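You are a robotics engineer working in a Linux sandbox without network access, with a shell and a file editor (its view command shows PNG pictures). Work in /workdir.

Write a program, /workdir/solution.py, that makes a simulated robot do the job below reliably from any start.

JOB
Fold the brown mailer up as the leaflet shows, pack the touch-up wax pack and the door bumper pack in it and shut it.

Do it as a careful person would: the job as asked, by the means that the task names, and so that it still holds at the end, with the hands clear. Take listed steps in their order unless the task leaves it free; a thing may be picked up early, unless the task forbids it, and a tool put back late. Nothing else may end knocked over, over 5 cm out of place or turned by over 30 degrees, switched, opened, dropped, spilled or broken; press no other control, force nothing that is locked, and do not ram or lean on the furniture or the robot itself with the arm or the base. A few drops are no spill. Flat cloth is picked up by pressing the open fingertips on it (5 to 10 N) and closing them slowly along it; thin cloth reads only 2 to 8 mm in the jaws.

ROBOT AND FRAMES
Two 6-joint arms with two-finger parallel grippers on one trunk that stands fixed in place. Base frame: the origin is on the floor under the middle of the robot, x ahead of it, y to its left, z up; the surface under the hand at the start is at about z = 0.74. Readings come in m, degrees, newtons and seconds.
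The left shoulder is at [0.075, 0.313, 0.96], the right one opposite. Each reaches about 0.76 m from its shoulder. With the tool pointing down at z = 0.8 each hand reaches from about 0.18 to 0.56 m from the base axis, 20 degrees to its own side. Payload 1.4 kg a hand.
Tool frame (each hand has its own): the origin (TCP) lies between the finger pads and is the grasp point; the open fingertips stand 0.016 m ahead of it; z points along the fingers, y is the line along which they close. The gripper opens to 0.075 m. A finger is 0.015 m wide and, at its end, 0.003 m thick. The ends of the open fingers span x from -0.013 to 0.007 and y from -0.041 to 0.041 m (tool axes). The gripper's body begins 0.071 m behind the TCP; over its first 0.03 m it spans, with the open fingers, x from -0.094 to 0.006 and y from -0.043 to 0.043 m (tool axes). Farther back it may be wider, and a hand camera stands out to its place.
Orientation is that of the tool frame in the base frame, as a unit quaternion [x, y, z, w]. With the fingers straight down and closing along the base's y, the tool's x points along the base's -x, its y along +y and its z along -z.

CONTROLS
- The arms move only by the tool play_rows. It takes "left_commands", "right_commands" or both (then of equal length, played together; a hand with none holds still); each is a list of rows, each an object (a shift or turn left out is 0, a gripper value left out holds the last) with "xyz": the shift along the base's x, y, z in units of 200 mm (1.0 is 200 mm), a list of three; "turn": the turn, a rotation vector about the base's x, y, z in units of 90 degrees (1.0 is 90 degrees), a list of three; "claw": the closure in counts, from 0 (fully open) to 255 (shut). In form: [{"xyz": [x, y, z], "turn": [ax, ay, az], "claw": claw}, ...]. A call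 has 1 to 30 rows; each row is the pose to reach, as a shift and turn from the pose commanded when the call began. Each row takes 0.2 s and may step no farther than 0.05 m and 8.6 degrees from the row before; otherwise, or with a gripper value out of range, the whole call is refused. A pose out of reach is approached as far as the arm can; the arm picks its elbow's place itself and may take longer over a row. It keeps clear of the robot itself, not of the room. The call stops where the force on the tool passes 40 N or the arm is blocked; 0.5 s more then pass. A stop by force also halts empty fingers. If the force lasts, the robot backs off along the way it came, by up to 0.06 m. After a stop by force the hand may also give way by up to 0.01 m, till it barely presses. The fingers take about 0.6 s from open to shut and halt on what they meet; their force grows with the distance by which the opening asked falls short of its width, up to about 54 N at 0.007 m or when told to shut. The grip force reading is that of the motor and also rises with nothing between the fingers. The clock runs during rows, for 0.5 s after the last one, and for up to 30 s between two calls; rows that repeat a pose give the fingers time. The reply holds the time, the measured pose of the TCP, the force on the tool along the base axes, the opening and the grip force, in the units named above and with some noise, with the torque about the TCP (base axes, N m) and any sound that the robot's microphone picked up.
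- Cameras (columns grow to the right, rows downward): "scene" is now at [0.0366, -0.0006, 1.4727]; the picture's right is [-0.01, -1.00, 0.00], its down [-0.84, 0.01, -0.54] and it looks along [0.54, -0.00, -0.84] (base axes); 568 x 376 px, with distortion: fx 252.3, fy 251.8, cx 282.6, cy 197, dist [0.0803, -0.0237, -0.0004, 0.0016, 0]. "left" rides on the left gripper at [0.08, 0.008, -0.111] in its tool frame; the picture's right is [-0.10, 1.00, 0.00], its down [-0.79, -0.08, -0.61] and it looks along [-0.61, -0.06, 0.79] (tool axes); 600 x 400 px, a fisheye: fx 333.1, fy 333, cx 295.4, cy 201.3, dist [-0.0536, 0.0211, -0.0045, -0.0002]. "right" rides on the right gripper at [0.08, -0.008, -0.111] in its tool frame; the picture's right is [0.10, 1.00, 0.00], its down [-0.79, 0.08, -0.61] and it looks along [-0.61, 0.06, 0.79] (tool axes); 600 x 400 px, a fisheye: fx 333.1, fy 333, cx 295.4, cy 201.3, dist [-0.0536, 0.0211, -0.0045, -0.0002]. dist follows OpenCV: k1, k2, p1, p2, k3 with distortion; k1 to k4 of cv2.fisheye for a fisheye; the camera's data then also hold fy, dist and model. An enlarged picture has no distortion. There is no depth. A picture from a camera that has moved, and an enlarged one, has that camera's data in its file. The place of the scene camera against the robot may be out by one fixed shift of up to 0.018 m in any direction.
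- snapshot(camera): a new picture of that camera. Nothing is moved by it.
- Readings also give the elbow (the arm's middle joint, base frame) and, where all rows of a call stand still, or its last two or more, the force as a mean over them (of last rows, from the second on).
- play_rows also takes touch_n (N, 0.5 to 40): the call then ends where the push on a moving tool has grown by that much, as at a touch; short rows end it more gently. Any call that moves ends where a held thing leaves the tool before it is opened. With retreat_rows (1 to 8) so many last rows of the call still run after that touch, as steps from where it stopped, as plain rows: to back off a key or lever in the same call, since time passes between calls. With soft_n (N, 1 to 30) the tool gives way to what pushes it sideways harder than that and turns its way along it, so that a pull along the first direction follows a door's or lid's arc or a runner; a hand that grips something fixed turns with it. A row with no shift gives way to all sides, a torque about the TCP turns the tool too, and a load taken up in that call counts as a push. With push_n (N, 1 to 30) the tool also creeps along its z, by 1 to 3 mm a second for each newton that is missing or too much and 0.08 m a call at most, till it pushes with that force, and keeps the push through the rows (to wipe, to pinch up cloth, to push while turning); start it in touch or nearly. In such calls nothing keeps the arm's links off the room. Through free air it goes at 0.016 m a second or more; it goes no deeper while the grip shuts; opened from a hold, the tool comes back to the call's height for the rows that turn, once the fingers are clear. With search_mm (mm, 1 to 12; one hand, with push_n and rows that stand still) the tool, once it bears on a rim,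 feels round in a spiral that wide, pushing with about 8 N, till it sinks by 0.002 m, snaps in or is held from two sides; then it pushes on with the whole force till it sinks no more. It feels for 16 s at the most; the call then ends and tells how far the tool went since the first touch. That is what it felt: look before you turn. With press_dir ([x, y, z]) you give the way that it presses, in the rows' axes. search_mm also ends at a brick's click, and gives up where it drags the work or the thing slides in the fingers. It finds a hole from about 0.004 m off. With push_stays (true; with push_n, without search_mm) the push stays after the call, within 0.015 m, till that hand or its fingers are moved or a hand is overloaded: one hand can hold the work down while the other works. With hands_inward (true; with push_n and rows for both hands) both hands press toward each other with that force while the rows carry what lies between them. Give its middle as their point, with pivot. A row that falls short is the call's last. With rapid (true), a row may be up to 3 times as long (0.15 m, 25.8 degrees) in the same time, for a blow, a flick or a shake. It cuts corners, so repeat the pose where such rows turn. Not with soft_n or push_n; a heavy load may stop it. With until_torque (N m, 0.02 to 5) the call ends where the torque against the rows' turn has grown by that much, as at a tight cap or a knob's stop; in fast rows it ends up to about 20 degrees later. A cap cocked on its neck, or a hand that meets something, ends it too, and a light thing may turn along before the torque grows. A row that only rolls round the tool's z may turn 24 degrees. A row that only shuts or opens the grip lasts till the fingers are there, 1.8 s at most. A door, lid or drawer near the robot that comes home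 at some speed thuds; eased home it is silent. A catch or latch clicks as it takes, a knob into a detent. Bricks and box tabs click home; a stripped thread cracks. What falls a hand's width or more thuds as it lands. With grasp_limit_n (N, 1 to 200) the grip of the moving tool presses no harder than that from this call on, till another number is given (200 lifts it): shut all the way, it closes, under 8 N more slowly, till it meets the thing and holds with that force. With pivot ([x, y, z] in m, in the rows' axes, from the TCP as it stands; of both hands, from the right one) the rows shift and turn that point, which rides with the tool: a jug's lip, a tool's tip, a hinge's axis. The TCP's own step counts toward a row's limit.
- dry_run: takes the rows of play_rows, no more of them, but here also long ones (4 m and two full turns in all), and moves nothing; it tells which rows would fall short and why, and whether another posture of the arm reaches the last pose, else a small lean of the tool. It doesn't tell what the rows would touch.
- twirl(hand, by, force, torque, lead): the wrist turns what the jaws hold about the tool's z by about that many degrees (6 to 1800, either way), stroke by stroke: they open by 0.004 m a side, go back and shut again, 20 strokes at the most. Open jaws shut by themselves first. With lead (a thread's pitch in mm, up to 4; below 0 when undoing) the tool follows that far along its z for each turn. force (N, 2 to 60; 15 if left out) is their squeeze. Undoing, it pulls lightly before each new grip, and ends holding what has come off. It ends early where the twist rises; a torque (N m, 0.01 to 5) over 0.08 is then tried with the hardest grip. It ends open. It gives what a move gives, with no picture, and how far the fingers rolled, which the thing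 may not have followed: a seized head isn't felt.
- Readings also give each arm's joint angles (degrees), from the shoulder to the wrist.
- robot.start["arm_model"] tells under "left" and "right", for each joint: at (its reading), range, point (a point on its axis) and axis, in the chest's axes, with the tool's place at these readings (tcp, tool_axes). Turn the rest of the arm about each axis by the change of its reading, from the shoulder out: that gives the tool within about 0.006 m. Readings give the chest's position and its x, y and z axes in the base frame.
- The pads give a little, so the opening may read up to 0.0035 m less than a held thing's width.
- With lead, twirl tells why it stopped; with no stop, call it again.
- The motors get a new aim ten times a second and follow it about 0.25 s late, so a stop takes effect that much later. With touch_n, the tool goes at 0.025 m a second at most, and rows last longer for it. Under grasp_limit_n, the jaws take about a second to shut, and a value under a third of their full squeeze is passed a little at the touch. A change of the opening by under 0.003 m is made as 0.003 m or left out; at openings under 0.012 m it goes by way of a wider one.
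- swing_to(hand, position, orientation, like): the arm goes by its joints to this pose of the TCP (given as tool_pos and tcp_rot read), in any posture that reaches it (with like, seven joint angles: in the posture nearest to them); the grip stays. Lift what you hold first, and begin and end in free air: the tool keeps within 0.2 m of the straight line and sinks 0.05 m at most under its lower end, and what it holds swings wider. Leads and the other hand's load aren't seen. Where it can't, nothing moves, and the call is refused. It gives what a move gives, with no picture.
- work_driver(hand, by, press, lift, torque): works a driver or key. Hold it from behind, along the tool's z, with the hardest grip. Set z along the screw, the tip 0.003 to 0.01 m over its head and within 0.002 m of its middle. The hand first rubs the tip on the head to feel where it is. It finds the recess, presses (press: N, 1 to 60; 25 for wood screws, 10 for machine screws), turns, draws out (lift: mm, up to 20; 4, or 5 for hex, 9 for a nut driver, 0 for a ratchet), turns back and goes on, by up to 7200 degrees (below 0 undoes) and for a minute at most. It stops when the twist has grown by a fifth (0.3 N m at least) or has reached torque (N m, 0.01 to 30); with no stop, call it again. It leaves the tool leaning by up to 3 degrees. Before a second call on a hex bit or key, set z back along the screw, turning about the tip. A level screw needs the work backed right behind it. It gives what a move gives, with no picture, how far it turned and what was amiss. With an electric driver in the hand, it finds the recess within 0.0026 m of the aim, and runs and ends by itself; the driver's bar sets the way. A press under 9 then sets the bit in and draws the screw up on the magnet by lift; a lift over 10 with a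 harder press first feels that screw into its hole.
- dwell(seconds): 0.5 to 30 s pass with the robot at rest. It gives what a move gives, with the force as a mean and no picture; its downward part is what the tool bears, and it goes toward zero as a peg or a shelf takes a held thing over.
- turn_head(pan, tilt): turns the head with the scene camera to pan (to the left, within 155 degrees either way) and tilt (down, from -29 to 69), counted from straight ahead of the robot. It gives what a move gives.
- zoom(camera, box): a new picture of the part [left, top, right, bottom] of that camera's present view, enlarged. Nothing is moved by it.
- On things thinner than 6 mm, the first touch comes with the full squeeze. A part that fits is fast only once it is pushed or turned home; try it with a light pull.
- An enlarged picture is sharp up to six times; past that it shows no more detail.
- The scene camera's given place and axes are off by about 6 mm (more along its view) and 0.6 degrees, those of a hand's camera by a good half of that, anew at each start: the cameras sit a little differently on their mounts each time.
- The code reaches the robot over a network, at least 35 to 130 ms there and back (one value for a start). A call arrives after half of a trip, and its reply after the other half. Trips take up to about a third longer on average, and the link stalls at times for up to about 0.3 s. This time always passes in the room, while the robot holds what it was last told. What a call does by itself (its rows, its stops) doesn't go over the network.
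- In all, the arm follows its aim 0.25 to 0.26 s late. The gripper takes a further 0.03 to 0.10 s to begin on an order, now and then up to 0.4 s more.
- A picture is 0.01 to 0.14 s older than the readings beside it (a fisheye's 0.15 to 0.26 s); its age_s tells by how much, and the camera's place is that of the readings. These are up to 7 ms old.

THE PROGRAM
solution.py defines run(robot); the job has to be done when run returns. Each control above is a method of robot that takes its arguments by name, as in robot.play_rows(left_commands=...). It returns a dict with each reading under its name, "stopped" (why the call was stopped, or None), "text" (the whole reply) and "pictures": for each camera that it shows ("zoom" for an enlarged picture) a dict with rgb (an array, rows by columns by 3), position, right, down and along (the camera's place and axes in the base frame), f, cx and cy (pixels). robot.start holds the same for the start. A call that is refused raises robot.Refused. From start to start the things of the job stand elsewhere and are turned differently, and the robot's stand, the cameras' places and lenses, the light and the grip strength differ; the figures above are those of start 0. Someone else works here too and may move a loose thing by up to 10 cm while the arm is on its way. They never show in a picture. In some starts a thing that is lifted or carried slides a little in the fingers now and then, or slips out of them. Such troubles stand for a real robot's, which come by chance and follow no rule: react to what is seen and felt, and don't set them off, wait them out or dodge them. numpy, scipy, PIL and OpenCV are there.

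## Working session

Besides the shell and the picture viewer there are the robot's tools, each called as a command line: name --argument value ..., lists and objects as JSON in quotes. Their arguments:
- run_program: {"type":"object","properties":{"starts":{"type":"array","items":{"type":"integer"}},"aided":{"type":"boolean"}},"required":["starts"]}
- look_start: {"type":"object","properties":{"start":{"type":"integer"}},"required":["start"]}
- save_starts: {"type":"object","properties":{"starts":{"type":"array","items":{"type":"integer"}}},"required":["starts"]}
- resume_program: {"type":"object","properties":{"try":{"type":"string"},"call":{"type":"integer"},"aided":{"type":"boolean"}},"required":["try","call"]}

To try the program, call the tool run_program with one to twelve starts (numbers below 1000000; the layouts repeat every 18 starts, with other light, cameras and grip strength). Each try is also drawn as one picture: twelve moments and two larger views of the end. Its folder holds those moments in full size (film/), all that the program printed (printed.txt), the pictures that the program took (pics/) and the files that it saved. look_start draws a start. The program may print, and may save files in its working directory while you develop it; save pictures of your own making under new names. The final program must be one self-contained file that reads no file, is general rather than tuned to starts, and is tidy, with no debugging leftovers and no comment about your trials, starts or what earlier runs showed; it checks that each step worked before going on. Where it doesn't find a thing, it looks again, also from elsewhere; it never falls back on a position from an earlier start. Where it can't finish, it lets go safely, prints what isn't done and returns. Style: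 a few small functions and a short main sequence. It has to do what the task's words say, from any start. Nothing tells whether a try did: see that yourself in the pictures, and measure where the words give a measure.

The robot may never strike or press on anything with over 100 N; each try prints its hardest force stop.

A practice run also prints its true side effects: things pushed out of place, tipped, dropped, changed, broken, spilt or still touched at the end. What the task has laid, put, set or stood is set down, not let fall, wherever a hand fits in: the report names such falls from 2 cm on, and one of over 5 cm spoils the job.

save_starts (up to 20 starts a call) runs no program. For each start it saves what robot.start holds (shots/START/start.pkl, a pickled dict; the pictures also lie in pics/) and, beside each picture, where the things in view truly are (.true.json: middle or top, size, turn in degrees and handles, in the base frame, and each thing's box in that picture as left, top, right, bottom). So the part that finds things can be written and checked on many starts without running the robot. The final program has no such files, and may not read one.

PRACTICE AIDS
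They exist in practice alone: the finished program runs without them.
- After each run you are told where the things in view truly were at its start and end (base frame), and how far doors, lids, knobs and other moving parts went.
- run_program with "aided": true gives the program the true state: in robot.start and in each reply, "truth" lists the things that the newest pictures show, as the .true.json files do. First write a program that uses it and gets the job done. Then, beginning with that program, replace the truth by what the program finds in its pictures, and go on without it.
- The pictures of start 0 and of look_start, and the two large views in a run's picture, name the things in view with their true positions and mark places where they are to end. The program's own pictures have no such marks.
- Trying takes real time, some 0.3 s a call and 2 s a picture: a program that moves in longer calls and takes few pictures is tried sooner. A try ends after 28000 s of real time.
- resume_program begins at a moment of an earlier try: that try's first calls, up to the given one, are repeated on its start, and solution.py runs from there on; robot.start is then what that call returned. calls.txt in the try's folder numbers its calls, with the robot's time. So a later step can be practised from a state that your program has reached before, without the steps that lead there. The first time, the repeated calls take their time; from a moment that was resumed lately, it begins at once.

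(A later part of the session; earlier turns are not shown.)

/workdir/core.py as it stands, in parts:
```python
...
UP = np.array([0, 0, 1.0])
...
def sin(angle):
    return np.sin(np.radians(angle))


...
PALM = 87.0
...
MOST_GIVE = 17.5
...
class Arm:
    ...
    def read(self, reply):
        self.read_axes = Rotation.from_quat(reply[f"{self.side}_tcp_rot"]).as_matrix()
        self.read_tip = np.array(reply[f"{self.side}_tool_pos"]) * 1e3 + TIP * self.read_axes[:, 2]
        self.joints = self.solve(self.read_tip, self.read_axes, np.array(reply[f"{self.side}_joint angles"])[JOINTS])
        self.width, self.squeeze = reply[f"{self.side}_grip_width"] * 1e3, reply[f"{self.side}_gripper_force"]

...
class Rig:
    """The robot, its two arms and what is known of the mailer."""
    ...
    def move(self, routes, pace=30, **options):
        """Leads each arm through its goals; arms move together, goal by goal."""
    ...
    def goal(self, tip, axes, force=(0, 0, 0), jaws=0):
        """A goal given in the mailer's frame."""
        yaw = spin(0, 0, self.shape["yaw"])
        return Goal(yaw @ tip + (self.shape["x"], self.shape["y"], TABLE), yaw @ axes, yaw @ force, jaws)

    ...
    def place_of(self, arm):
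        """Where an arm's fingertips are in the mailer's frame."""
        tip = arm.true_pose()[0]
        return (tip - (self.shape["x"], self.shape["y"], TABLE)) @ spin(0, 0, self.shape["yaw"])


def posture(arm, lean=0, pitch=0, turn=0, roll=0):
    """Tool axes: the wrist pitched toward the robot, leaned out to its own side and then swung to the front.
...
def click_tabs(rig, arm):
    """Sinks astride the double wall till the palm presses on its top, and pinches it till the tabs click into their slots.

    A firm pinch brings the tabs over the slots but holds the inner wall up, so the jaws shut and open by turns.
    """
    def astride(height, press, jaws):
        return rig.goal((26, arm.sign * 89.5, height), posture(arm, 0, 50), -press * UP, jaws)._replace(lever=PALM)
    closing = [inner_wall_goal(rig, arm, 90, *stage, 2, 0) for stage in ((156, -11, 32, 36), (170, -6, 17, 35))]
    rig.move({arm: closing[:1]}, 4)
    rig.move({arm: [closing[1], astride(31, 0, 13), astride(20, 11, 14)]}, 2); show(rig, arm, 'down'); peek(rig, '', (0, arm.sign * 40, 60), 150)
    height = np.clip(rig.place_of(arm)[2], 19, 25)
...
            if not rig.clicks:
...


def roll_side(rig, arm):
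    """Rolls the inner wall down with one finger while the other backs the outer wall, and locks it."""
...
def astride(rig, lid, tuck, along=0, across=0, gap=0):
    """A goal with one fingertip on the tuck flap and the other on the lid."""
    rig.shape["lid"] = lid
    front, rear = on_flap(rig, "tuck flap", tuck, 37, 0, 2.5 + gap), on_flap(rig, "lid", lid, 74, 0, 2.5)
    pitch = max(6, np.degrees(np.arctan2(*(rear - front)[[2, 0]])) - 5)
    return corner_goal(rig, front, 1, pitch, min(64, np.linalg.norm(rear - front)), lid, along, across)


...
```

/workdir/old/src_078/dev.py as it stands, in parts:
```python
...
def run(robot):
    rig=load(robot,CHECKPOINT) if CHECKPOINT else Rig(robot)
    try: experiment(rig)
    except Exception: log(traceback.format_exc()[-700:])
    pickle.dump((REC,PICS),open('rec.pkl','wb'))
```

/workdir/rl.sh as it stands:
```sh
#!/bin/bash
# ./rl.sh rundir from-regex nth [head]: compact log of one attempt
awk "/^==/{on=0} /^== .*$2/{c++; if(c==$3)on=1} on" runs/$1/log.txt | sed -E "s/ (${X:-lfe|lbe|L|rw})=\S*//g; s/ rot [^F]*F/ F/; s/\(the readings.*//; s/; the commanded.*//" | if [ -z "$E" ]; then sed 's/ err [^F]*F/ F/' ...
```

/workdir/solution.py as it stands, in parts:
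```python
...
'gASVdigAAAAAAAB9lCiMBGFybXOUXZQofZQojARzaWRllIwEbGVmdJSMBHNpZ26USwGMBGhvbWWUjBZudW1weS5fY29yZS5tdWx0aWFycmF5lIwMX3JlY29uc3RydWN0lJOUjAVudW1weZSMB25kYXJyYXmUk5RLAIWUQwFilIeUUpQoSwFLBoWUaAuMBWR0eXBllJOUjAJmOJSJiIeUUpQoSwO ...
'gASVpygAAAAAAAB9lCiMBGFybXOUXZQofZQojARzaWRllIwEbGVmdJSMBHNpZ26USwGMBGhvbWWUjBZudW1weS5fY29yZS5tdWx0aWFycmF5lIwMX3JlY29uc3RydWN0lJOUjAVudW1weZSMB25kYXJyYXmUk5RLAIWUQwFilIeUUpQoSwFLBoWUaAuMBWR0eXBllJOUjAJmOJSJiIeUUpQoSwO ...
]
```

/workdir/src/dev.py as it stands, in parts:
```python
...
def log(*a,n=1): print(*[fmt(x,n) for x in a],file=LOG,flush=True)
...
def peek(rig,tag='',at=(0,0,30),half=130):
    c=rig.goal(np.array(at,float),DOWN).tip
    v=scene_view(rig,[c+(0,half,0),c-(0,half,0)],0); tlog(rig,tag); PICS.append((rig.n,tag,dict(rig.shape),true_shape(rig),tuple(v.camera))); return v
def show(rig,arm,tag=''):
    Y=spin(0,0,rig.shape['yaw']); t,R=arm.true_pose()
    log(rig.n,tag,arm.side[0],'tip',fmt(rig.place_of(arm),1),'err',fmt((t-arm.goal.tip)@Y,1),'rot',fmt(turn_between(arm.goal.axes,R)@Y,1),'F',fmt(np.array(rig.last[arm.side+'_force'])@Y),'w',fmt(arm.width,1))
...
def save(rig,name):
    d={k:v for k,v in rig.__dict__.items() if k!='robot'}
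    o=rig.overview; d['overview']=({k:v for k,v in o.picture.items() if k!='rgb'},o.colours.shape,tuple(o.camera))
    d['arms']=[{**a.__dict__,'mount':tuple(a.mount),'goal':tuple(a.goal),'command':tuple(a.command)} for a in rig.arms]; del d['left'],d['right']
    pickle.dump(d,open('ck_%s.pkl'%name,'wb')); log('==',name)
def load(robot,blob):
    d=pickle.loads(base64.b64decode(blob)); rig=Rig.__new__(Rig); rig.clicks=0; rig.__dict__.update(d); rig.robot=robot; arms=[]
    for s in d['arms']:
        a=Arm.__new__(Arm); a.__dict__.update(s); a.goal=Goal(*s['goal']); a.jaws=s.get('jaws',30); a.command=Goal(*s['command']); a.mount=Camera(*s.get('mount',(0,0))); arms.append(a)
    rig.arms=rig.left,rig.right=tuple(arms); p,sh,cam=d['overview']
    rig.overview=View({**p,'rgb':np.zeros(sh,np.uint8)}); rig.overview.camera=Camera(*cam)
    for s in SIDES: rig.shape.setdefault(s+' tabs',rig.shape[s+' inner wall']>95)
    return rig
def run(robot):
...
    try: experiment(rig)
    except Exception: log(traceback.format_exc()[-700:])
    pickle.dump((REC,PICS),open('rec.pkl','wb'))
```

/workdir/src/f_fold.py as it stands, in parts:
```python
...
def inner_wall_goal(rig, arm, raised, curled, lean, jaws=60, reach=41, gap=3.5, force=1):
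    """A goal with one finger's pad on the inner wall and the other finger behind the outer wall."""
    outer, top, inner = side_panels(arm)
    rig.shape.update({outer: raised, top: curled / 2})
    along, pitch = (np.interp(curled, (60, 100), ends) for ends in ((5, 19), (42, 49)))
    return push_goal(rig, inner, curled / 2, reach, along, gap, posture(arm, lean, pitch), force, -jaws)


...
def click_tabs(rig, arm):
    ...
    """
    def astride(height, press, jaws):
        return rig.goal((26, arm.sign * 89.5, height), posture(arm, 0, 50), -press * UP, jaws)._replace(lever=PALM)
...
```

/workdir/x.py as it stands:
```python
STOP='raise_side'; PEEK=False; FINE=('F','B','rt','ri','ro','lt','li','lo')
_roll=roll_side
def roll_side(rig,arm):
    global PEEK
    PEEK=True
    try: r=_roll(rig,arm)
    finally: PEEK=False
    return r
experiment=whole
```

```bash
cd /workdir; cat > mk.sh <<'E'
#!/bin/bash
# ./mk.sh [checkpoint files or NNN_K:CALL]
cd /workdir; cat src/[a-i]_*.py > core.py
{ cat core.py src/dev.py xc.py x.py; echo "CHECKPOINTS=["
for a in "$@"; do f=$a; if [[ $a == *:* ]]; then r=${a%%:*}; f=$(ls runs/${r%%_*}_start${r##*_}/ck_$(printf %03d ${a##*:})_*.pkl | head -1); fi; echo "'$(base64 -w0 $f)',"; done; echo "]"; } > solution.py
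python3 -m py_compile solution.py
E
python3 - <<'E'
s=open('src/dev.py').read()
s=s.replace("    rig=load(robot,CHECKPOINT) if CHECKPOINT else Rig(robot)\n",
"""    near=sorted((abs(pickle.loads(base64.b64decode(b))['last']['time']-robot.start.get('time',0)),b) for b in CHECKPOINTS)
    rig=load(robot,near[0][1]) if near and robot.start.get('time',1)>0.5 else Rig(robot)
    if near: log('time gap',near[0][0],'time' in robot.start)
""")
open('src/dev.py','w').write(s)
s=open('src/f_fold.py').read()
old=s[s.index("    for most in 17, 19, 22, 22, 24:"):s.index("def roll_side")]
new='''    for pinch in 9, 8, 7, 6, 4:
        for press, jaws in (8, 14), (8, pinch), (16, None), (23, None):
            if not rig.clicks:
                rig.move({arm: [astride(height, press, jaws)] * 3}, 3); show(rig, arm, 'press%d j%s g%.0f' % (press, jaws, arm.squeeze)); peek(rig, '', (0, arm.sign * 40, 60), 150)


'''
open('src/f_fold.py','w').write(s.replace(old,new))
E
sed -i "s/^STOP='none'/STOP='raise_side'/" x.py; ./mk.sh 100_7:267 100_13:278; tail -c 300 solution.py | cut -c1-100
```

```text
QEAAEsAakIBAABLAGpDAQAASwBqRwEAAEsAaksBAABLAGpPAQAASwBqUwEAAEsAalcBAABLAGpYAQAAiWpZAQAAiWpaAQAAaE9oF
]
```

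```bash
cd /workdir; echo "TRIES=1" >> x.py; ./mk.sh 100_7:267 100_13:278
```

```text
(no output)
```

resume_program --try "100_start7" --call 267 --aided true

```text
start 7: the program ran to its end; ended at 703 s after 76 calls; force stops 0; side effects: none; picture: runs/101_start7/film.png
truly, at the start (base frame, m): brown mailer middle [0.441, 0.05, 0.741], turned -98.0 degrees; touch-up wax pack middle [0.524, 0.394, 0.749], turned 113.0 degrees; brown mailer inside top [0.445, 0.049, 0.743], turned -98.0 degrees; door bumper pack middle [0.547, -0.296, 0.749], turned -129.0 degrees; brown mailer left front ear middle [0.37, 0.175, 0.741], turned to -0.0 degrees (shut 90.0, open 0.0); brown mailer left outer wall middle [0.458, 0.174, 0.741], turned to -0.0 degrees (shut 90.0, open 0.0); brown mailer left wall top middle [0.462, 0.208, 0.741], turned to 0.0 degrees (shut 90.0, open 0.0); brown mailer left inner wall middle [0.467, 0.242, 0.741], turned to 0.0 degrees (shut 90.0, open 0.0); brown mailer front wall middle [0.354, 0.062, 0.741], turned to 0.0 degrees (shut 90.0, open 0.0); brown mailer left back ear middle [0.542, 0.152, 0.741], turned to 0.0 degrees (shut 90.0, open 0.0); brown mailer back wall middle [0.528, 0.038, 0.741], turned to -0.0 degrees (shut 90.0, open 0.0); brown mailer right front ear middle [0.339, -0.052, 0.741], turned to -0.0 degrees (shut 90.0, open 0.0); brown mailer right outer wall middle [0.424, -0.074, 0.741], turned to -0.0 degrees (shut 90.0, open 0.0); brown mailer left lid wing middle [0.628, 0.13, 0.741], turned to 0.0 degrees (shut 90.0, open 0.0); brown mailer right wall top middle [0.419, -0.109, 0.741], turned to 0.0 degrees (shut 90.0, open 0.0); brown mailer right back ear middle [0.511, -0.076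, 0.741], turned to 0.0 degrees (shut 90.0, open 0.0)
truly, at the end (base frame, m): brown mailer middle [0.403, 0.005, 0.741], turned -93.0 degrees; touch-up wax pack middle [0.524, 0.394, 0.749], turned 113.0 degrees; brown mailer inside top [0.407, 0.004, 0.743], turned -93.0 degrees; door bumper pack middle [0.413, -0.367, 0.749], turned -130.0 degrees; brown mailer left inner wall middle [0.412, 0.198, 0.742], turned to 0.0 degrees (shut 90.0, open 0.0); brown mailer left wall top middle [0.411, 0.164, 0.742], turned to 0.2 degrees (shut 90.0, open 0.0); brown mailer right lid wing middle [0.462, -0.103, 0.86], turned to 8.7 degrees (shut 90.0, open 0.0); brown mailer right wall top middle [0.399, -0.086, 0.806], turned to 69.5 degrees (shut 90.0, open 0.0); brown mailer left front ear middle [0.374, 0.099, 0.773], turned to 82.8 degrees (shut 90.0, open 0.0); brown mailer left lid wing middle [0.475, 0.107, 0.859], turned to 0.1 degrees (shut 90.0, open 0.0); brown mailer left outer wall middle [0.409, 0.129, 0.742], turned to 0.1 degrees (shut 90.0, open 0.0); brown mailer right front ear middle [0.366, -0.084, 0.773], turned to 89.5 degrees (shut 90.0, open 0.0); brown mailer right outer wall middle [0.399, -0.089, 0.773], turned to 89.8 degrees (shut 90.0, open 0.0); brown mailer right inner wall middle [0.399, -0.081, 0.776], turned to 108.8 degrees (shut 90.0, open 0.0); brown mailer right back ear middle [0.433, -0.087, 0.774], turned to 89.5 degrees (shut 90.0, open 0.0); brown mailer left back ear middle [0.442, 0.096, 0.774], turned to 83.2 degrees (shut 90.0, open 0.0)
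truly, parts that move: brown mailer left front ear turns from 90 (shut) to 0 (open) degrees: -0 at the start, -8.7 to 148.4 on the way, 82.8 at the end; brown mailer left outer wall turns from 90 (shut) to 0 (open) degrees: -0 at the start, -0 to 2.6 on the way, 0.1 at the end; brown mailer left wall top turns from 90 (shut) to 0 (open) degrees: 0 at the start, -0.1 to 0.4 on the way, 0.2 at the end; brown mailer left inner wall turns from 90 (shut) to 0 (open) degrees: 0 at the start, 0 to 0.1 on the way, 0 at the end; brown mailer front wall turns from 90 (shut) to 0 (open) degrees: 0 at the start, 0 to 139.1 on the way, 86.5 at the end; brown mailer left back ear turns from 90 (shut) to 0 (open) degrees: 0 at the start, -7.8 to 144.2 on the way, 83.2 at the end; brown mailer back wall turns from 90 (shut) to 0 (open) degrees: -0 at the start, -0 to 139.9 on the way, 84.9 at the end; brown mailer right front ear turns from 90 (shut) to 0 (open) degrees: -0 at the start, -8.7 to 147.1 on the way, 89.5 at the end
```

resume_program --try "100_start13" --call 278 --aided true

```text
start 13: the program ran to its end; ended at 678 s after 37 calls; force stops 0; side effects: none; picture: runs/102_start13/film.png
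truly, at the start (base frame, m): brown mailer middle [0.36, -0.082, 0.741], turned -80.0 degrees; touch-up wax pack middle [0.491, 0.249, 0.749], turned 37.0 degrees; brown mailer inside top [0.364, -0.081, 0.743], turned -80.0 degrees; door bumper pack middle [0.507, -0.299, 0.749], turned 75.0 degrees; brown mailer right inner wall middle [0.392, -0.273, 0.741], turned to 0.0 degrees (shut 90.0, open 0.0); brown mailer right front ear middle [0.294, -0.21, 0.741], turned to -0.0 degrees (shut 90.0, open 0.0); brown mailer left inner wall middle [0.328, 0.109, 0.741], turned to 0.0 degrees (shut 90.0, open 0.0); brown mailer right wall top middle [0.386, -0.24, 0.741], turned to 0.0 degrees (shut 90.0, open 0.0); brown mailer right outer wall middle [0.381, -0.205, 0.741], turned to -0.0 degrees (shut 90.0, open 0.0); black bar pull middle [0.531, 0.75, 0.825], turned -95.0 degrees; brown mailer left wall top middle [0.333, 0.076, 0.741], turned to 0.0 degrees (shut 90.0, open 0.0); cabinet hinge carton middle [0.37, 0.83, 0.832], turned 180.0 degrees; brown mailer left outer wall middle [0.339, 0.041, 0.741], turned to -0.0 degrees (shut 90.0, open 0.0)
truly, at the end (base frame, m): brown mailer middle [0.416, -0.005, 0.741], turned -91.0 degrees; touch-up wax pack middle [0.429, 0.37, 0.749], turned 37.0 degrees; brown mailer inside top [0.42, -0.005, 0.743], turned -91.0 degrees; door bumper pack middle [0.419, -0.415, 0.749], turned 76.0 degrees; brown mailer left inner wall middle [0.419, 0.189, 0.742], turned to 0.0 degrees (shut 90.0, open 0.0); brown mailer left wall top middle [0.419, 0.154, 0.742], turned to 0.2 degrees (shut 90.0, open 0.0); brown mailer right lid wing middle [0.469, -0.111, 0.86], turned to 9.6 degrees (shut 90.0, open 0.0); brown mailer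 left lid wing middle [0.476, 0.099, 0.86], turned to 0.1 degrees (shut 90.0, open 0.0); brown mailer right wall top middle [0.415, -0.096, 0.805], turned to 81.1 degrees (shut 90.0, open 0.0); brown mailer left front ear middle [0.386, 0.089, 0.771], turned to 81.6 degrees (shut 90.0, open 0.0); brown mailer left outer wall middle [0.418, 0.12, 0.742], turned to 0.2 degrees (shut 90.0, open 0.0); brown mailer right front ear middle [0.383, -0.095, 0.771], turned to 89.5 degrees (shut 90.0, open 0.0); brown mailer right outer wall middle [0.415, -0.099, 0.773], turned to 89.6 degrees (shut 90.0, open 0.0); brown mailer right inner wall middle [0.415, -0.092, 0.775], turned to 98.1 degrees (shut 90.0, open 0.0); brown mailer right back ear middle [0.447, -0.096, 0.773], turned to 89.5 degrees (shut 90.0, open 0.0); brown mailer left back ear middle [0.45, 0.087, 0.773], turned to 83.6 degrees (shut 90.0, open 0.0)
truly, parts that move: brown mailer right inner wall turns from 90 (shut) to 0 (open) degrees: 0 at the start, 0 to 106.2 on the way, 98.1 at the end; brown mailer right front ear turns from 90 (shut) to 0 (open) degrees: -0 at the start, -10.5 to 147 on the way, 89.5 at the end; brown mailer left inner wall turns from 90 (shut) to 0 (open) degrees: 0 at the start, 0 to 0.1 on the way, 0 at the end; brown mailer right wall top turns from 90 (shut) to 0 (open) degrees: 0 at the start, 0 to 98.1 on the way, 81.1 at the end; brown mailer right outer wall turns from 90 (shut) to 0 (open) degrees: -0 at the start, -0 to 94.8 on the way, 89.6 at the end; brown mailer left wall top turns from 90 (shut) to 0 (open) degrees: 0 at the start, -0.1 to 0.4 on the way, 0.2 at the end; brown mailer left outer wall turns from 90 (shut) to 0 (open) degrees: -0 at the start, -0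 to 2.5 on the way, 0.2 at the end; brown mailer right back ear turns from 90 (shut) to 0 (open) degrees: 0 at the start, -4.7 to 147 on the way, 89.5 at the end
```

```bash
cd /workdir; for r in 101_start7 102_start13; do head -1 runs/$r/log.txt; X='lfe|lbe|L|rw|lw|rfe|rbe' V='TROUBLE|^[0-9]+ f[0-9]|on ears|drawn|eased' ./rl.sh $r roll_side_r 1 1,30; done
```

```text
time gap 0.0 True

== 267_roll_side_r |level  F=76.0 B=71.0 ro=94.8 rt=54.0 ri=17.8 | F=84.9 B=91.1 ro=90.3 rt=62.3 ri=16.5 | F=83.6 B=88.9 ro=90.4 rt=62.4 ri=16.4
287 rolled r tip 19.0 -76.7 40.4 F -0 -1 1 w 36.5 | F=83.6 B=89.2 ro=90.2 rt=89.8 ri=49.6
290 play_rows stopped in row 6 (right hand): the held thing left the tool
291 play_rows stopped in row 11 (right hand): the held thing left the tool
292 down r tip 28.4 -89.2 23.6 F -2 1 16 w 13.3 | F=83.7 B=85.2 ro=89.6 rt=70.7 ri=104.3
294 press8 j14 g4 r tip 28.4 -88.8 24.5 F 1 1 4 w 13.3 | F=83.7 B=85.2 ro=89.5 rt=70.6 ri=104.4
296 play_rows stopped in row 2 (right hand): the held thing left the tool
297 play_rows stopped in row 1 (right hand): the held thing left the tool
298 play_rows stopped in row 1 (right hand): the held thing left the tool
299 press8 j9 g24 r tip 27.6 -88.7 24.0 F 3 2 2 w 8.7 | F=86.0 B=84.7 ro=90.0 rt=69.1 ri=110.9
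301 press16 jNone g6 r tip 26.1 -89.3 22.6 F 4 4 11 w 9.9 | F=86.0 B=84.7 ro=89.9 rt=69.4 ri=109.4
303 press23 jNone g6 r tip 25.1 -90.1 21.4 F 1 0 15 w 9.9 | F=86.0 B=84.7 ro=89.9 rt=69.4 ri=109.4
305 press8 j14 g0 r tip 26.6 -86.5 23.4 F 0 0 5 w 13.7 | F=86.0 B=84.8 ro=89.8 rt=69.6 ri=109.1
307 press8 j8 g12 r tip 26.4 -88.0 23.7 F 2 1 6 w 9.1 | F=86.0 B=84.8 ro=90.0 rt=69.2 ri=110.8
309 press16 jNone g13 r tip 25.9 -89.5 22.4 F 3 2 12 w 9.1 | F=86.0 B=84.8 ro=90.0 rt=69.4 ri=110.7
311 press23 jNone g13 r tip 23.3 -91.8 20.1 F 3 3 15 w 9.1 | F=86.0 B=84.8 ro=89.9 rt=69.8 ri=110.3
313 press8 j14 g0 r tip 26.3 -86.6 23.9 F 1 1 5 w 14.1 | F=86.0 B=84.8 ro=89.8 rt=69.7 ri=108.9
315 press8 j7 g30 r tip 26.5 -88.2 23.9 F 1 1 5 w 8.7 | F=86.0 B=84.8 ro=89.9 rt=70.1 ri=110.0
317 press16 jNone g29 r tip 25.6 -89.8 22.3 F 1 0 11 w 8.7 | F=86.0 B=84.8 ro=89.9 rt=70.2 ri=109.8
319 press23 jNone g30 r tip 24.3 -91.1 21.1 F 2 1 14 w 8.7 | F=86.0 B=84.8 ro=89.9 rt=70.3 ri=109.8
321 press8 j14 g0 r tip 26.6 -87.1 23.7 F 1 2 6 w 13.7 | F=86.6 B=84.8 ro=89.8 rt=69.7 ri=108.9
323 press8 j6 g41 r tip 26.3 -88.6 23.8 F 2 3 4 w 8.7 | F=86.6 B=84.8 ro=90.0 rt=69.3 ri=110.7
325 press16 jNone g41 r tip 25.5 -89.8 22.5 F 2 2 11 w 8.7 | F=86.6 B=84.8 ro=90.0 rt=69.4 ri=110.7
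327 press23 jNone g41 r tip 23.9 -91.3 20.8 F 2 1 16 w 8.7 | F=86.6 B=84.8 ro=90.0 rt=69.4 ri=110.6
329 press8 j14 g0 r tip 25.7 -85.9 23.3 F 1 1 6 w 14.4 | F=86.6 B=84.8 ro=89.5 rt=71.0 ri=103.8
331 press8 j4 g51 r tip 26.4 -88.7 23.4 F 2 2 6 w 8.4 | F=86.6 B=84.8 ro=90.0 rt=69.7 ri=110.4
333 press16 jNone g50 r tip 25.1 -89.6 22.3 F 1 0 13 w 8.4 | F=86.6 B=84.8 ro=90.0 rt=69.8 ri=110.3
335 press23 jNone g50 r tip 23.6 -90.8 21.0 F 2 1 16 w 8.4 | F=86.6 B=84.8 ro=89.9 rt=69.9 ri=110.2 |unrolled  F=86.6 B=84.9 ro=89.8 rt=69.5 ri=108.9
343 SV 410 1 -3 d(+1 -0 +0.2) F=86. B=85. ro=89. rt=70. ri=109. ag 0.27

time gap 0.1 True

== 278_roll_side_r |level  F=77.4 B=70.5 ro=94.5 rt=57.8 ri=20.3 | F=91.1 B=86.1 ro=90.4 rt=69.0 ri=18.4 | F=91.1 B=85.6 ro=90.4 rt=69.3 ri=18.2
298 rolled r tip 18.4 -77.4 38.3 F -3 -4 4 w 35.4 | F=91.1 B=85.7 ro=90.2 rt=98.1 ri=43.6
301 play_rows stopped in row 13 (right hand): the held thing left the tool
302 down r tip 23.3 -88.6 22.4 F -3 -2 19 w 13.3 | F=91.1 B=84.7 ro=89.7 rt=70.0 ri=105.8
304 press8 j14 g1 r tip 23.9 -88.1 23.7 F 0 0 8 w 13.3 | F=91.1 B=84.8 ro=89.7 rt=70.0 ri=105.9
306 play_rows stopped in row 3 (right hand): the held thing left the tool
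307 press8 j9 g0 r tip 23.0 -88.4 23.1 F 2 2 4 w 14.8 | F=89.4 B=82.7 ro=90.2 rt=75.7 ri=104.5
309 play_rows None ['heard: click, click']
309 press16 jNone g4 r tip 21.8 -89.5 20.4 F 1 -0 16 w 9.6 | F=89.4 B=83.3 ro=90.3 rt=81.2 ri=99.1
315 SV 410 0 -1 d(-1 -0 +0.4) F=91. B=88. ro=90. rt=80. ri=100. ag 0.21
STOPPED
```

```bash
cd /workdir; ls runs/101_start7/pics | head -40 | tr '\n' ' '; E=1 X='lfe|lbe|L|rw|lw' V='TROUBLE|^[0-9]+ f[0-9]|on ears|drawn|eased' ./rl.sh 101_start7 roll_side_r 1 14,16; grep -E "^(292|303|311) " runs/101_start7/log.txt | cut -c1-200; grep -E "^(302|309) " runs/102_start13/log.txt | cut -c1-200
```

```text
313_zoom.json 313_zoom.png 324_zoom.json 324_zoom.png 329_zoom.json 329_zoom.png 331_zoom.json 331_zoom.png 333_zoom.json 333_zoom.png 335_zoom.json 335_zoom.png 340_zoom.json 340_zoom.png 342_zoom.json 342_zoom.png 348_zoom.json 348_zoom.png 350_zoom.json 350_zoom.png 352_zoom.json 352_zoom.png 354_zoom.json 354_zoom.png 356_zoom.json 356_zoom.png 358_zoom.json 358_zoom.png 360_zoom.json 360_zoom.png 362_zoom.json 362_zoom.png 364_zoom.json 364_zoom.png 366_zoom.json 366_zoom.png 368_zoom.json 368_zoom.png 370_zoom.json 370_zoom.png 305 press8 j14 g0 r tip 26.6 -86.5 23.4 err 0.6 3.0 -0.2 F 0 0 5 w 13.7 | F=86.0 B=84.8 rfe=90 rbe=90 ro=89.8 rt=69.6 ri=109.1
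307 press8 j8 g12 r tip 26.4 -88.0 23.7 err 0.4 1.5 0.1 F 2 1 6 w 9.1 | F=86.0 B=84.8 rfe=90 rbe=90 ro=90.0 rt=69.2 ri=110.8
309 press16 jNone g13 r tip 25.9 -89.5 22.4 err -0.1 -0.0 -1.2 F 3 2 12 w 9.1 | F=86.0 B=84.8 rfe=90 rbe=90 ro=90.0 rt=69.4 ri=110.7

292 down r tip 28.4 -89.2 23.6 err 2.4 0.3 3.6 rot 0.9 -0.7 -0.3 F -2 1 16 w 13.3
303 press23 jNone g6 r tip 25.1 -90.1 21.4 err -0.9 -0.6 -2.2 rot 0.8 0.5 0.1 F 1 0 15 w 9.9
311 press23 jNone g13 r tip 23.3 -91.8 20.1 err -2.7 -2.3 -3.5 rot 0.2 0.8 0.1 F 3 3 15 w 9.1
302 down r tip 23.3 -88.6 22.4 err -2.7 0.9 2.4 rot 0.9 0.5 0.4 F -3 -2 19 w 13.3
309 play_rows None ['heard: click, click']
309 press16 jNone g4 r tip 21.8 -89.5 20.4 err -4.2 -0.0 -2.0 rot 0.5 1.0 0.1 F 1 -0 16 w 9.6
```

```bash
cd /workdir; python3 - <<'E'
from PIL import Image
import os
fs=sorted(f for f in os.listdir('runs/101_start7/pics') if f.endswith('png')); print(fs[-8:], len(fs))
a=Image.open('runs/101_start7/pics/358_zoom.png'); print(a.size)
b=Image.open('runs/101_start7/pics/'+fs[-1])
W=Image.new('RGB',(a.width*2,a.height)); W.paste(a,(0,0)); W.paste(b.resize(a.size),(a.width,0)); W.save('tmp/a.png')
E
```

```text
['374_zoom.png', '377_zoom.png', '379_zoom.png', '381_zoom.png', '383_zoom.png', '385_zoom.png', '388_zoom.png', '392_zoom.png'] 29
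(568, 377)
```

View /workdir/tmp/a.png

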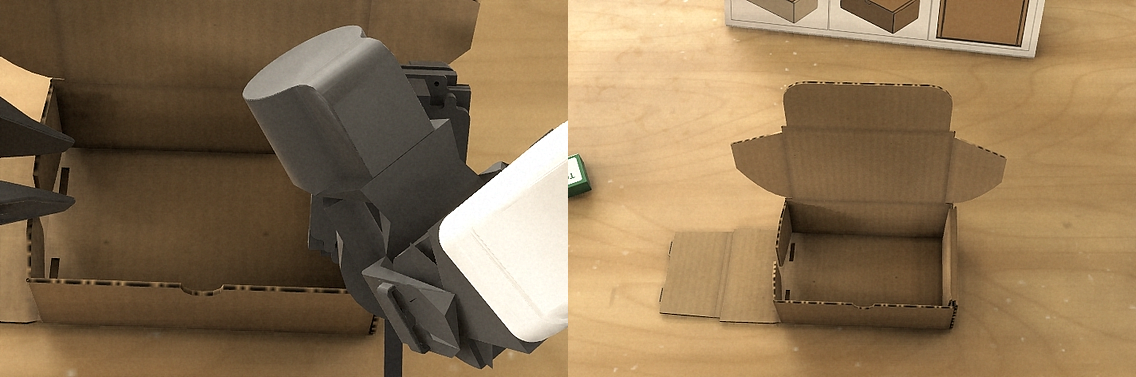

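```bash
cd /workdir; python3 - <<'E'
s=open('src/f_fold.py').read()
old=s[s.index("    def astride(height, press, jaws):"):s.index("def roll_side")]
new='''    def astride(height, press, jaws, twist=0):
        tip = 26, arm.sign * (89.5 + 44 * sin(twist)), height
        return rig.goal(tip, posture(arm, -twist, 50), -press * UP, jaws)._replace(lever=PALM)
    closing = [inner_wall_goal(rig, arm, 90, *stage, 2, 0) for stage in ((156, -11, 32, 36), (170, -6, 17, 35))]
    rig.move({arm: closing[:1]}, 4)
    rig.move({arm: [closing[1], astride(31, 0, 13), astride(20, 11, 14)]}, 2); show(rig, arm, 'down'); peek(rig, '', (0, arm.sign * 40, 60), 150)
    height = np.clip(rig.place_of(arm)[2], 19, 25)
    for stage in (13, 15, 5), (14, 15, 8), (19, 15, 8), (10, 14, 0), (10, 0, 0), (18, 0, 5), (18, 15, 5), (10, 0, 0), (20, 0, 8), (20, 15, 8), (10, 0, 0), (22, 0, 10), (22, 15, 10):
        if not rig.clicks:
            rig.move({arm: [astride(height, *stage)] * 3}, 3); show(rig, arm, '%s g%.0f' % (stage, arm.squeeze)); peek(rig, '', (0, arm.sign * 40, 60), 150)


'''
open('src/f_fold.py','w').write(s.replace(old,new))
E
./mk.sh 100_7:267 100_13:278
```

```text
(no output)
```

resume_program --try "100_start7" --call 267 --aided true

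```text
start 7: the program ran to its end; ended at 675 s after 52 calls; force stops 0; side effects: none; picture: runs/103_start7/film.png
truly, at the start (base frame, m): brown mailer middle [0.441, 0.05, 0.741], turned -98.0 degrees; touch-up wax pack middle [0.524, 0.394, 0.749], turned 113.0 degrees; brown mailer inside top [0.445, 0.049, 0.743], turned -98.0 degrees; door bumper pack middle [0.547, -0.296, 0.749], turned -129.0 degrees; brown mailer left front ear middle [0.37, 0.175, 0.741], turned to -0.0 degrees (shut 90.0, open 0.0); brown mailer left outer wall middle [0.458, 0.174, 0.741], turned to -0.0 degrees (shut 90.0, open 0.0); brown mailer left wall top middle [0.462, 0.208, 0.741], turned to 0.0 degrees (shut 90.0, open 0.0); brown mailer left inner wall middle [0.467, 0.242, 0.741], turned to 0.0 degrees (shut 90.0, open 0.0); brown mailer front wall middle [0.354, 0.062, 0.741], turned to 0.0 degrees (shut 90.0, open 0.0); brown mailer left back ear middle [0.542, 0.152, 0.741], turned to 0.0 degrees (shut 90.0, open 0.0); brown mailer back wall middle [0.528, 0.038, 0.741], turned to -0.0 degrees (shut 90.0, open 0.0); brown mailer right front ear middle [0.339, -0.052, 0.741], turned to -0.0 degrees (shut 90.0, open 0.0); brown mailer right outer wall middle [0.424, -0.074, 0.741], turned to -0.0 degrees (shut 90.0, open 0.0); brown mailer left lid wing middle [0.628, 0.13, 0.741], turned to 0.0 degrees (shut 90.0, open 0.0); brown mailer right wall top middle [0.419, -0.109, 0.741], turned to 0.0 degrees (shut 90.0, open 0.0); brown mailer right back ear middle [0.511, -0.076, 0.741], turned to 0.0 degrees (shut 90.0, open 0.0)
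truly, at the end (base frame, m): brown mailer middle [0.407, 0.005, 0.741], turned -91.0 degrees; touch-up wax pack middle [0.524, 0.394, 0.749], turned 113.0 degrees; brown mailer inside top [0.411, 0.005, 0.743], turned -91.0 degrees; door bumper pack middle [0.413, -0.367, 0.749], turned -130.0 degrees; brown mailer left inner wall middle [0.412, 0.199, 0.742], turned to 0.0 degrees (shut 90.0, open 0.0); brown mailer left wall top middle [0.411, 0.164, 0.742], turned to 0.3 degrees (shut 90.0, open 0.0); brown mailer right lid wing middle [0.463, -0.102, 0.86], turned to 8.7 degrees (shut 90.0, open 0.0); brown mailer left lid wing middle [0.471, 0.108, 0.86], turned to 0.1 degrees (shut 90.0, open 0.0); brown mailer left front ear middle [0.376, 0.098, 0.773], turned to 84.6 degrees (shut 90.0, open 0.0); brown mailer left outer wall middle [0.41, 0.13, 0.742], turned to 0.1 degrees (shut 90.0, open 0.0); brown mailer right wall top middle [0.405, -0.086, 0.805], turned to 89.3 degrees (shut 90.0, open 0.0); brown mailer right front ear middle [0.372, -0.085, 0.773], turned to 89.5 degrees (shut 90.0, open 0.0); brown mailer right outer wall middle [0.404, -0.089, 0.773], turned to 89.5 degrees (shut 90.0, open 0.0); brown mailer right inner wall middle [0.405, -0.082, 0.774], turned to 90.1 degrees (shut 90.0, open 0.0); brown mailer left back ear middle [0.442, 0.097, 0.773], turned to 83.0 degrees (shut 90.0, open 0.0); brown mailer right back ear middle [0.437, -0.086, 0.773], turned to 89.5 degrees (shut 90.0, open 0.0)
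truly, parts that move: brown mailer left front ear turns from 90 (shut) to 0 (open) degrees: -0 at the start, -0 to 91.2 on the way, 84.6 at the end; brown mailer left outer wall turns from 90 (shut) to 0 (open) degrees: -0 at the start, -0 to 0.2 on the way, 0.1 at the end; brown mailer left wall top turns from 90 (shut) to 0 (open) degrees: 0 at the start, 0 to 0.3 on the way, 0.3 at the end; brown mailer left inner wall turns from 90 (shut) to 0 (open) degrees: 0 at the start, 0 to 0 on the way, 0 at the end; brown mailer front wall turns from 90 (shut) to 0 (open) degrees: 0 at the start, 0 to 84.3 on the way, 84.3 at the end; brown mailer left back ear turns from 90 (shut) to 0 (open) degrees: 0 at the start, 0 to 87.5 on the way, 83 at the end; brown mailer back wall turns from 90 (shut) to 0 (open) degrees: -0 at the start, -0 to 89.3 on the way, 84.9 at the end; brown mailer right front ear turns from 90 (shut) to 0 (open) degrees: -0 at the start, -0 to 111.2 on the way, 89.5 at the end
```

```bash
cd /workdir; for r in 103_start7; do X='lfe|lbe|L|rw|lw|rfe|rbe' V='TROUBLE|^[0-9]+ f[0-9]|on ears|drawn|eased' ./rl.sh $r roll_side_r 1 1,30; done; grep -E "rot" runs/103_start7/log.txt | tail -13 | sed -E 's/ tip.*rot/ rot/' | cut -c1-70 | paste - - 
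```

```text
== 267_roll_side_r |level  F=76.0 B=71.0 ro=94.8 rt=54.0 ri=17.8 | F=86.0 B=91.1 ro=90.2 rt=63.3 ri=16.8 | F=84.3 B=89.3 ro=90.4 rt=63.4 ri=16.6
287 rolled r tip 18.8 -77.5 39.4 F -3 -3 1 w 35.7 | F=84.9 B=89.3 ro=90.0 rt=93.3 ri=47.6
290 play_rows stopped in row 7 (right hand): the held thing left the tool
291 play_rows stopped in row 8 (right hand): the held thing left the tool
292 down r tip 29.4 -87.8 24.2 F -2 0 14 w 15.2 | F=83.7 B=84.1 ro=89.6 rt=70.5 ri=105.4
294 (13, 15, 5) g3 r tip 26.7 -88.5 23.1 F -0 -2 10 w 16.0 | F=83.7 B=84.1 ro=90.2 rt=69.1 ri=106.8
296 (14, 15, 8) g18 r tip 26.6 -89.4 22.5 F -1 -7 16 w 14.8 | F=83.7 B=84.1 ro=90.5 rt=68.5 ri=109.6
298 (19, 15, 8) g4 r tip 26.0 -91.0 21.9 F 0 -1 19 w 15.2 | F=83.7 B=84.1 ro=90.2 rt=69.0 ri=109.5
300 play_rows stopped in row 4 (right hand): the held thing left the tool
301 (10, 14, 0) g0 r tip 28.7 -86.4 23.8 F 3 4 6 w 14.1 | F=84.2 B=84.6 ro=89.8 rt=69.8 ri=108.6
303 (10, 0, 0) g60 r tip 28.3 -88.3 23.8 F 4 4 5 w 8.4 | F=84.2 B=84.6 ro=90.0 rt=68.3 ri=111.7
305 (18, 0, 5) g60 r tip 25.8 -88.5 21.9 F -5 -7 20 w 8.7 | F=84.2 B=84.6 ro=90.4 rt=70.9 ri=109.2
307 (18, 15, 5) g0 r tip 25.9 -88.6 21.5 F -1 -1 18 w 14.8 | F=84.2 B=84.6 ro=89.8 rt=69.9 ri=108.8
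309 (10, 0, 0) g41 r tip 28.1 -88.5 23.4 F 2 3 8 w 8.7 | F=84.2 B=84.6 ro=90.0 rt=68.0 ri=112.0
311 (20, 0, 8) g47 r tip 25.6 -89.1 21.2 F -6 -10 24 w 9.5 | F=84.2 B=84.6 ro=90.4 rt=71.5 ri=108.6
313 play_rows None ['heard: click, click']
313 (20, 15, 8) g0 r tip 25.6 -90.3 19.3 F -1 1 19 w 14.8 | F=84.2 B=84.8 ro=89.6 rt=90.2 ri=90.0
319 SV 414 1 -2 d(-0 -0 -0.7) F=87. B=88. ro=90. rt=80/89 ri=100/90 ag 0.25
STOPPED

285 eased l rot -0.7 -0.7 0.2 F -3 0 18 w 33.4	287 rolled r rot 0.4 0.2 0.3 F -3 -3 1 w 35.7
292 down r rot 1.0 -1.1 -0.2 F -2 0 14 w 15.2	294 (13, 15, 5) g3 r rot 1.1 0.1 0.5 F -0 -2 10 w 16.0
296 (14, 15, 8) g18 r rot 1.8 0.4 0.7 F -1 -7 16 w 14.8	298 (19, 15, 8) g4 r rot 0.6 0.6 0.4 F 0 -1 19 w 15.2
301 (10, 14, 0) g0 r rot 0.8 -0.3 0.1 F 3 4 6 w 14.1	303 (10, 0, 0) g60 r rot 0.3 -0.1 0.4 F 4 4 5 w 8.4
305 (18, 0, 5) g60 r rot 2.2 0.4 0.1 F -5 -7 20 w 8.7	307 (18, 15, 5) g0 r rot 0.3 0.5 0.7 F -1 -1 18 w 14.8
309 (10, 0, 0) g41 r rot -0.0 0.1 0.1 F 2 3 8 w 8.7	311 (20, 0, 8) g47 r rot 4.1 0.5 -0.6 F -6 -10 24 w 9.5
313 (20, 15, 8) g0 r rot 1.3 0.6 0.2 F -1 1 19 w 14.8	
```

```bash
cd /workdir
python3 - <<'E'
s=open('src/f_fold.py').read()
old=s[s.index("    for stage in (13, 15, 5)"):s.index("def roll_side")]
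new='''    for twist in 9, 11, 13, 13:
        for stage in (10, 14, -4), (10, 0, -4), (17, 0, twist), (18, 14, 4):
            if not rig.clicks:
                rig.move({arm: [astride(height, *stage)] * 3}, 4); show(rig, arm, '%s g%.0f' % (stage, arm.squeeze)); peek(rig, '', (0, arm.sign * 40, 60), 150)


'''
open('src/f_fold.py','w').write(s.replace(old,new))
E
sed -i "s/^STOP='raise_side'/STOP='stow_pack'/; s/^TRIES=1/TRIES=2/" x.py; ./mk.sh 100_7:267 100_13:278
```

```text
(no output)
```

resume_program --try "100_start7" --call 267 --aided true

```text
start 7: the program ran to its end; ended at 854 s after 125 calls; force stops 0; side effects: none; picture: runs/104_start7/film.png
truly, at the start (base frame, m): brown mailer middle [0.441, 0.05, 0.741], turned -98.0 degrees; touch-up wax pack middle [0.524, 0.394, 0.749], turned 113.0 degrees; brown mailer inside top [0.445, 0.049, 0.743], turned -98.0 degrees; door bumper pack middle [0.547, -0.296, 0.749], turned -129.0 degrees; brown mailer left front ear middle [0.37, 0.175, 0.741], turned to -0.0 degrees (shut 90.0, open 0.0); brown mailer left outer wall middle [0.458, 0.174, 0.741], turned to -0.0 degrees (shut 90.0, open 0.0); brown mailer left wall top middle [0.462, 0.208, 0.741], turned to 0.0 degrees (shut 90.0, open 0.0); brown mailer left inner wall middle [0.467, 0.242, 0.741], turned to 0.0 degrees (shut 90.0, open 0.0); brown mailer front wall middle [0.354, 0.062, 0.741], turned to 0.0 degrees (shut 90.0, open 0.0); brown mailer left back ear middle [0.542, 0.152, 0.741], turned to 0.0 degrees (shut 90.0, open 0.0); brown mailer back wall middle [0.528, 0.038, 0.741], turned to -0.0 degrees (shut 90.0, open 0.0); brown mailer right front ear middle [0.339, -0.052, 0.741], turned to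 -0.0 degrees (shut 90.0, open 0.0); brown mailer right outer wall middle [0.424, -0.074, 0.741], turned to -0.0 degrees (shut 90.0, open 0.0); brown mailer left lid wing middle [0.628, 0.13, 0.741], turned to 0.0 degrees (shut 90.0, open 0.0); brown mailer right wall top middle [0.419, -0.109, 0.741], turned to 0.0 degrees (shut 90.0, open 0.0); brown mailer right back ear middle [0.511, -0.076, 0.741], turned to 0.0 degrees (shut 90.0, open 0.0)
truly, at the end (base frame, m): brown mailer middle [0.379, 0.001, 0.741], turned -90.0 degrees; touch-up wax pack middle [0.524, 0.394, 0.749], turned 113.0 degrees; brown mailer inside top [0.383, 0.001, 0.743], turned -90.0 degrees; door bumper pack middle [0.413, -0.367, 0.749], turned -130.0 degrees; brown mailer right lid wing middle [0.434, -0.104, 0.86], turned to 8.7 degrees (shut 90.0, open 0.0); brown mailer left lid wing middle [0.437, 0.106, 0.86], turned to 0.1 degrees (shut 90.0, open 0.0); brown mailer right wall top middle [0.379, -0.089, 0.805], turned to 85.9 degrees (shut 90.0, open 0.0); brown mailer left wall top middle [0.379, 0.091, 0.805], turned to 88.9 degrees (shut 90.0, open 0.0); brown mailer right front ear middle [0.348, -0.089, 0.772], turned to 89.5 degrees (shut 90.0, open 0.0); brown mailer left front ear middle [0.348, 0.091, 0.772], turned to 89.5 degrees (shut 90.0, open 0.0); brown mailer right outer wall middle [0.379, -0.092, 0.773], turned to 89.6 degrees (shut 90.0, open 0.0); brown mailer left outer wall middle [0.379, 0.095, 0.773], turned to 89.6 degrees (shut 90.0, open 0.0); brown mailer right inner wall middle [0.379, -0.085, 0.774], turned to 93.4 degrees (shut 90.0, open 0.0); brown mailer left inner wall middle [0.379, 0.088, 0.774], turned to 90.4 degrees (shut 90.0, open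 0.0); brown mailer right back ear middle [0.411, -0.089, 0.772], turned to 89.5 degrees (shut 90.0, open 0.0); brown mailer left back ear middle [0.411, 0.091, 0.772], turned to 89.5 degrees (shut 90.0, open 0.0)
truly, parts that move: brown mailer left front ear turns from 90 (shut) to 0 (open) degrees: -0 at the start, -0 to 91 on the way, 89.5 at the end; brown mailer left outer wall turns from 90 (shut) to 0 (open) degrees: -0 at the start, -0 to 90.4 on the way, 89.6 at the end; brown mailer left wall top turns from 90 (shut) to 0 (open) degrees: 0 at the start, -0.2 to 99.4 on the way, 88.9 at the end; brown mailer left inner wall turns from 90 (shut) to 0 (open) degrees: 0 at the start, 0 to 108.9 on the way, 90.4 at the end; brown mailer front wall turns from 90 (shut) to 0 (open) degrees: 0 at the start, 0 to 89.7 on the way, 89.7 at the end; brown mailer left back ear turns from 90 (shut) to 0 (open) degrees: 0 at the start, 0 to 90 on the way, 89.5 at the end; brown mailer back wall turns from 90 (shut) to 0 (open) degrees: -0 at the start, -0 to 89.3 on the way, 89.3 at the end; brown mailer right front ear turns from 90 (shut) to 0 (open) degrees: -0 at the start, -0 to 111.2 on the way, 89.5 at the end
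```

resume_program --try "100_start13" --call 278 --aided true

```text
start 13: the program ran to its end; ended at 810 s after 89 calls; force stops 0; side effects: none; picture: runs/105_start13/film.png
truly, at the start (base frame, m): brown mailer middle [0.36, -0.082, 0.741], turned -80.0 degrees; touch-up wax pack middle [0.491, 0.249, 0.749], turned 37.0 degrees; brown mailer inside top [0.364, -0.081, 0.743], turned -80.0 degrees; door bumper pack middle [0.507, -0.299, 0.749], turned 75.0 degrees; brown mailer right inner wall middle [0.392, -0.273, 0.741], turned to 0.0 degrees (shut 90.0, open 0.0); brown mailer right front ear middle [0.294, -0.21, 0.741], turned to -0.0 degrees (shut 90.0, open 0.0); brown mailer left inner wall middle [0.328, 0.109, 0.741], turned to 0.0 degrees (shut 90.0, open 0.0); brown mailer right wall top middle [0.386, -0.24, 0.741], turned to 0.0 degrees (shut 90.0, open 0.0); brown mailer right outer wall middle [0.381, -0.205, 0.741], turned to -0.0 degrees (shut 90.0, open 0.0); black bar pull middle [0.531, 0.75, 0.825], turned -95.0 degrees; brown mailer left wall top middle [0.333, 0.076, 0.741], turned to 0.0 degrees (shut 90.0, open 0.0); cabinet hinge carton middle [0.37, 0.83, 0.832], turned 180.0 degrees; brown mailer left outer wall middle [0.339, 0.041, 0.741], turned to -0.0 degrees (shut 90.0, open 0.0)
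truly, at the end (base frame, m): brown mailer middle [0.414, -0.006, 0.741], turned -91.0 degrees; touch-up wax pack middle [0.429, 0.37, 0.749], turned 37.0 degrees; brown mailer inside top [0.418, -0.006, 0.743], turned -91.0 degrees; door bumper pack middle [0.419, -0.415, 0.749], turned 76.0 degrees; brown mailer right lid wing middle [0.467, -0.112, 0.86], turned to 9.7 degrees (shut 90.0, open 0.0); brown mailer right wall top middle [0.412, -0.097, 0.804], turned to 90.8 degrees (shut 90.0, open 0.0); brown mailer right front ear middle [0.381, -0.096, 0.771], turned to 89.5 degrees (shut 90.0, open 0.0); brown mailer right outer wall middle [0.412, -0.1, 0.773], turned to 89.6 degrees (shut 90.0, open 0.0); brown mailer left inner wall middle [0.417, 0.188, 0.742], turned to 0.1 degrees (shut 90.0, open 0.0); brown mailer right inner wall middle [0.412, -0.093, 0.773], turned to 88.5 degrees (shut 90.0, open 0.0); brown mailer right back ear middle [0.445, -0.097, 0.773], turned to 89.5 degrees (shut 90.0, open 0.0); brown mailer left lid wing middle [0.474, 0.098, 0.86], turned to 0.1 degrees (shut 90.0, open 0.0); brown mailer left wall top middle [0.417, 0.153, 0.742], turned to -0.1 degrees (shut 90.0, open 0.0); brown mailer left front ear middle [0.383, 0.092, 0.771], turned to 72.5 degrees (shut 90.0, open 0.0); brown mailer left outer wall middle [0.416, 0.119, 0.742], turned to 0.0 degrees (shut 90.0, open 0.0)
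truly, parts that move: brown mailer right inner wall turns from 90 (shut) to 0 (open) degrees: 0 at the start, 0 to 109.9 on the way, 88.5 at the end; brown mailer right front ear turns from 90 (shut) to 0 (open) degrees: -0 at the start, -0 to 113.4 on the way, 89.5 at the end; brown mailer left inner wall turns from 90 (shut) to 0 (open) degrees: 0 at the start, -0.2 to 12.5 on the way, 0.1 at the end; brown mailer right wall top turns from 90 (shut) to 0 (open) degrees: 0 at the start, 0 to 99 on the way, 90.8 at the end; brown mailer right outer wall turns from 90 (shut) to 0 (open) degrees: -0 at the start, -0 to 94.7 on the way, 89.6 at the end; brown mailer left wall top turns from 90 (shut) to 0 (open) degrees: 0 at the start, -0.3 to 12.9 on the way, -0.1 at the end; brown mailer left outer wall turns from 90 (shut) to 0 (open) degrees: -0 at the start, -0 to 6.3 on the way, 0 at the end; brown mailer left front ear turns from 90 (shut) to 0 (open) degrees: 87.2 at the start, 72.3 to 87.2 on the way, 72.5 at the end
```

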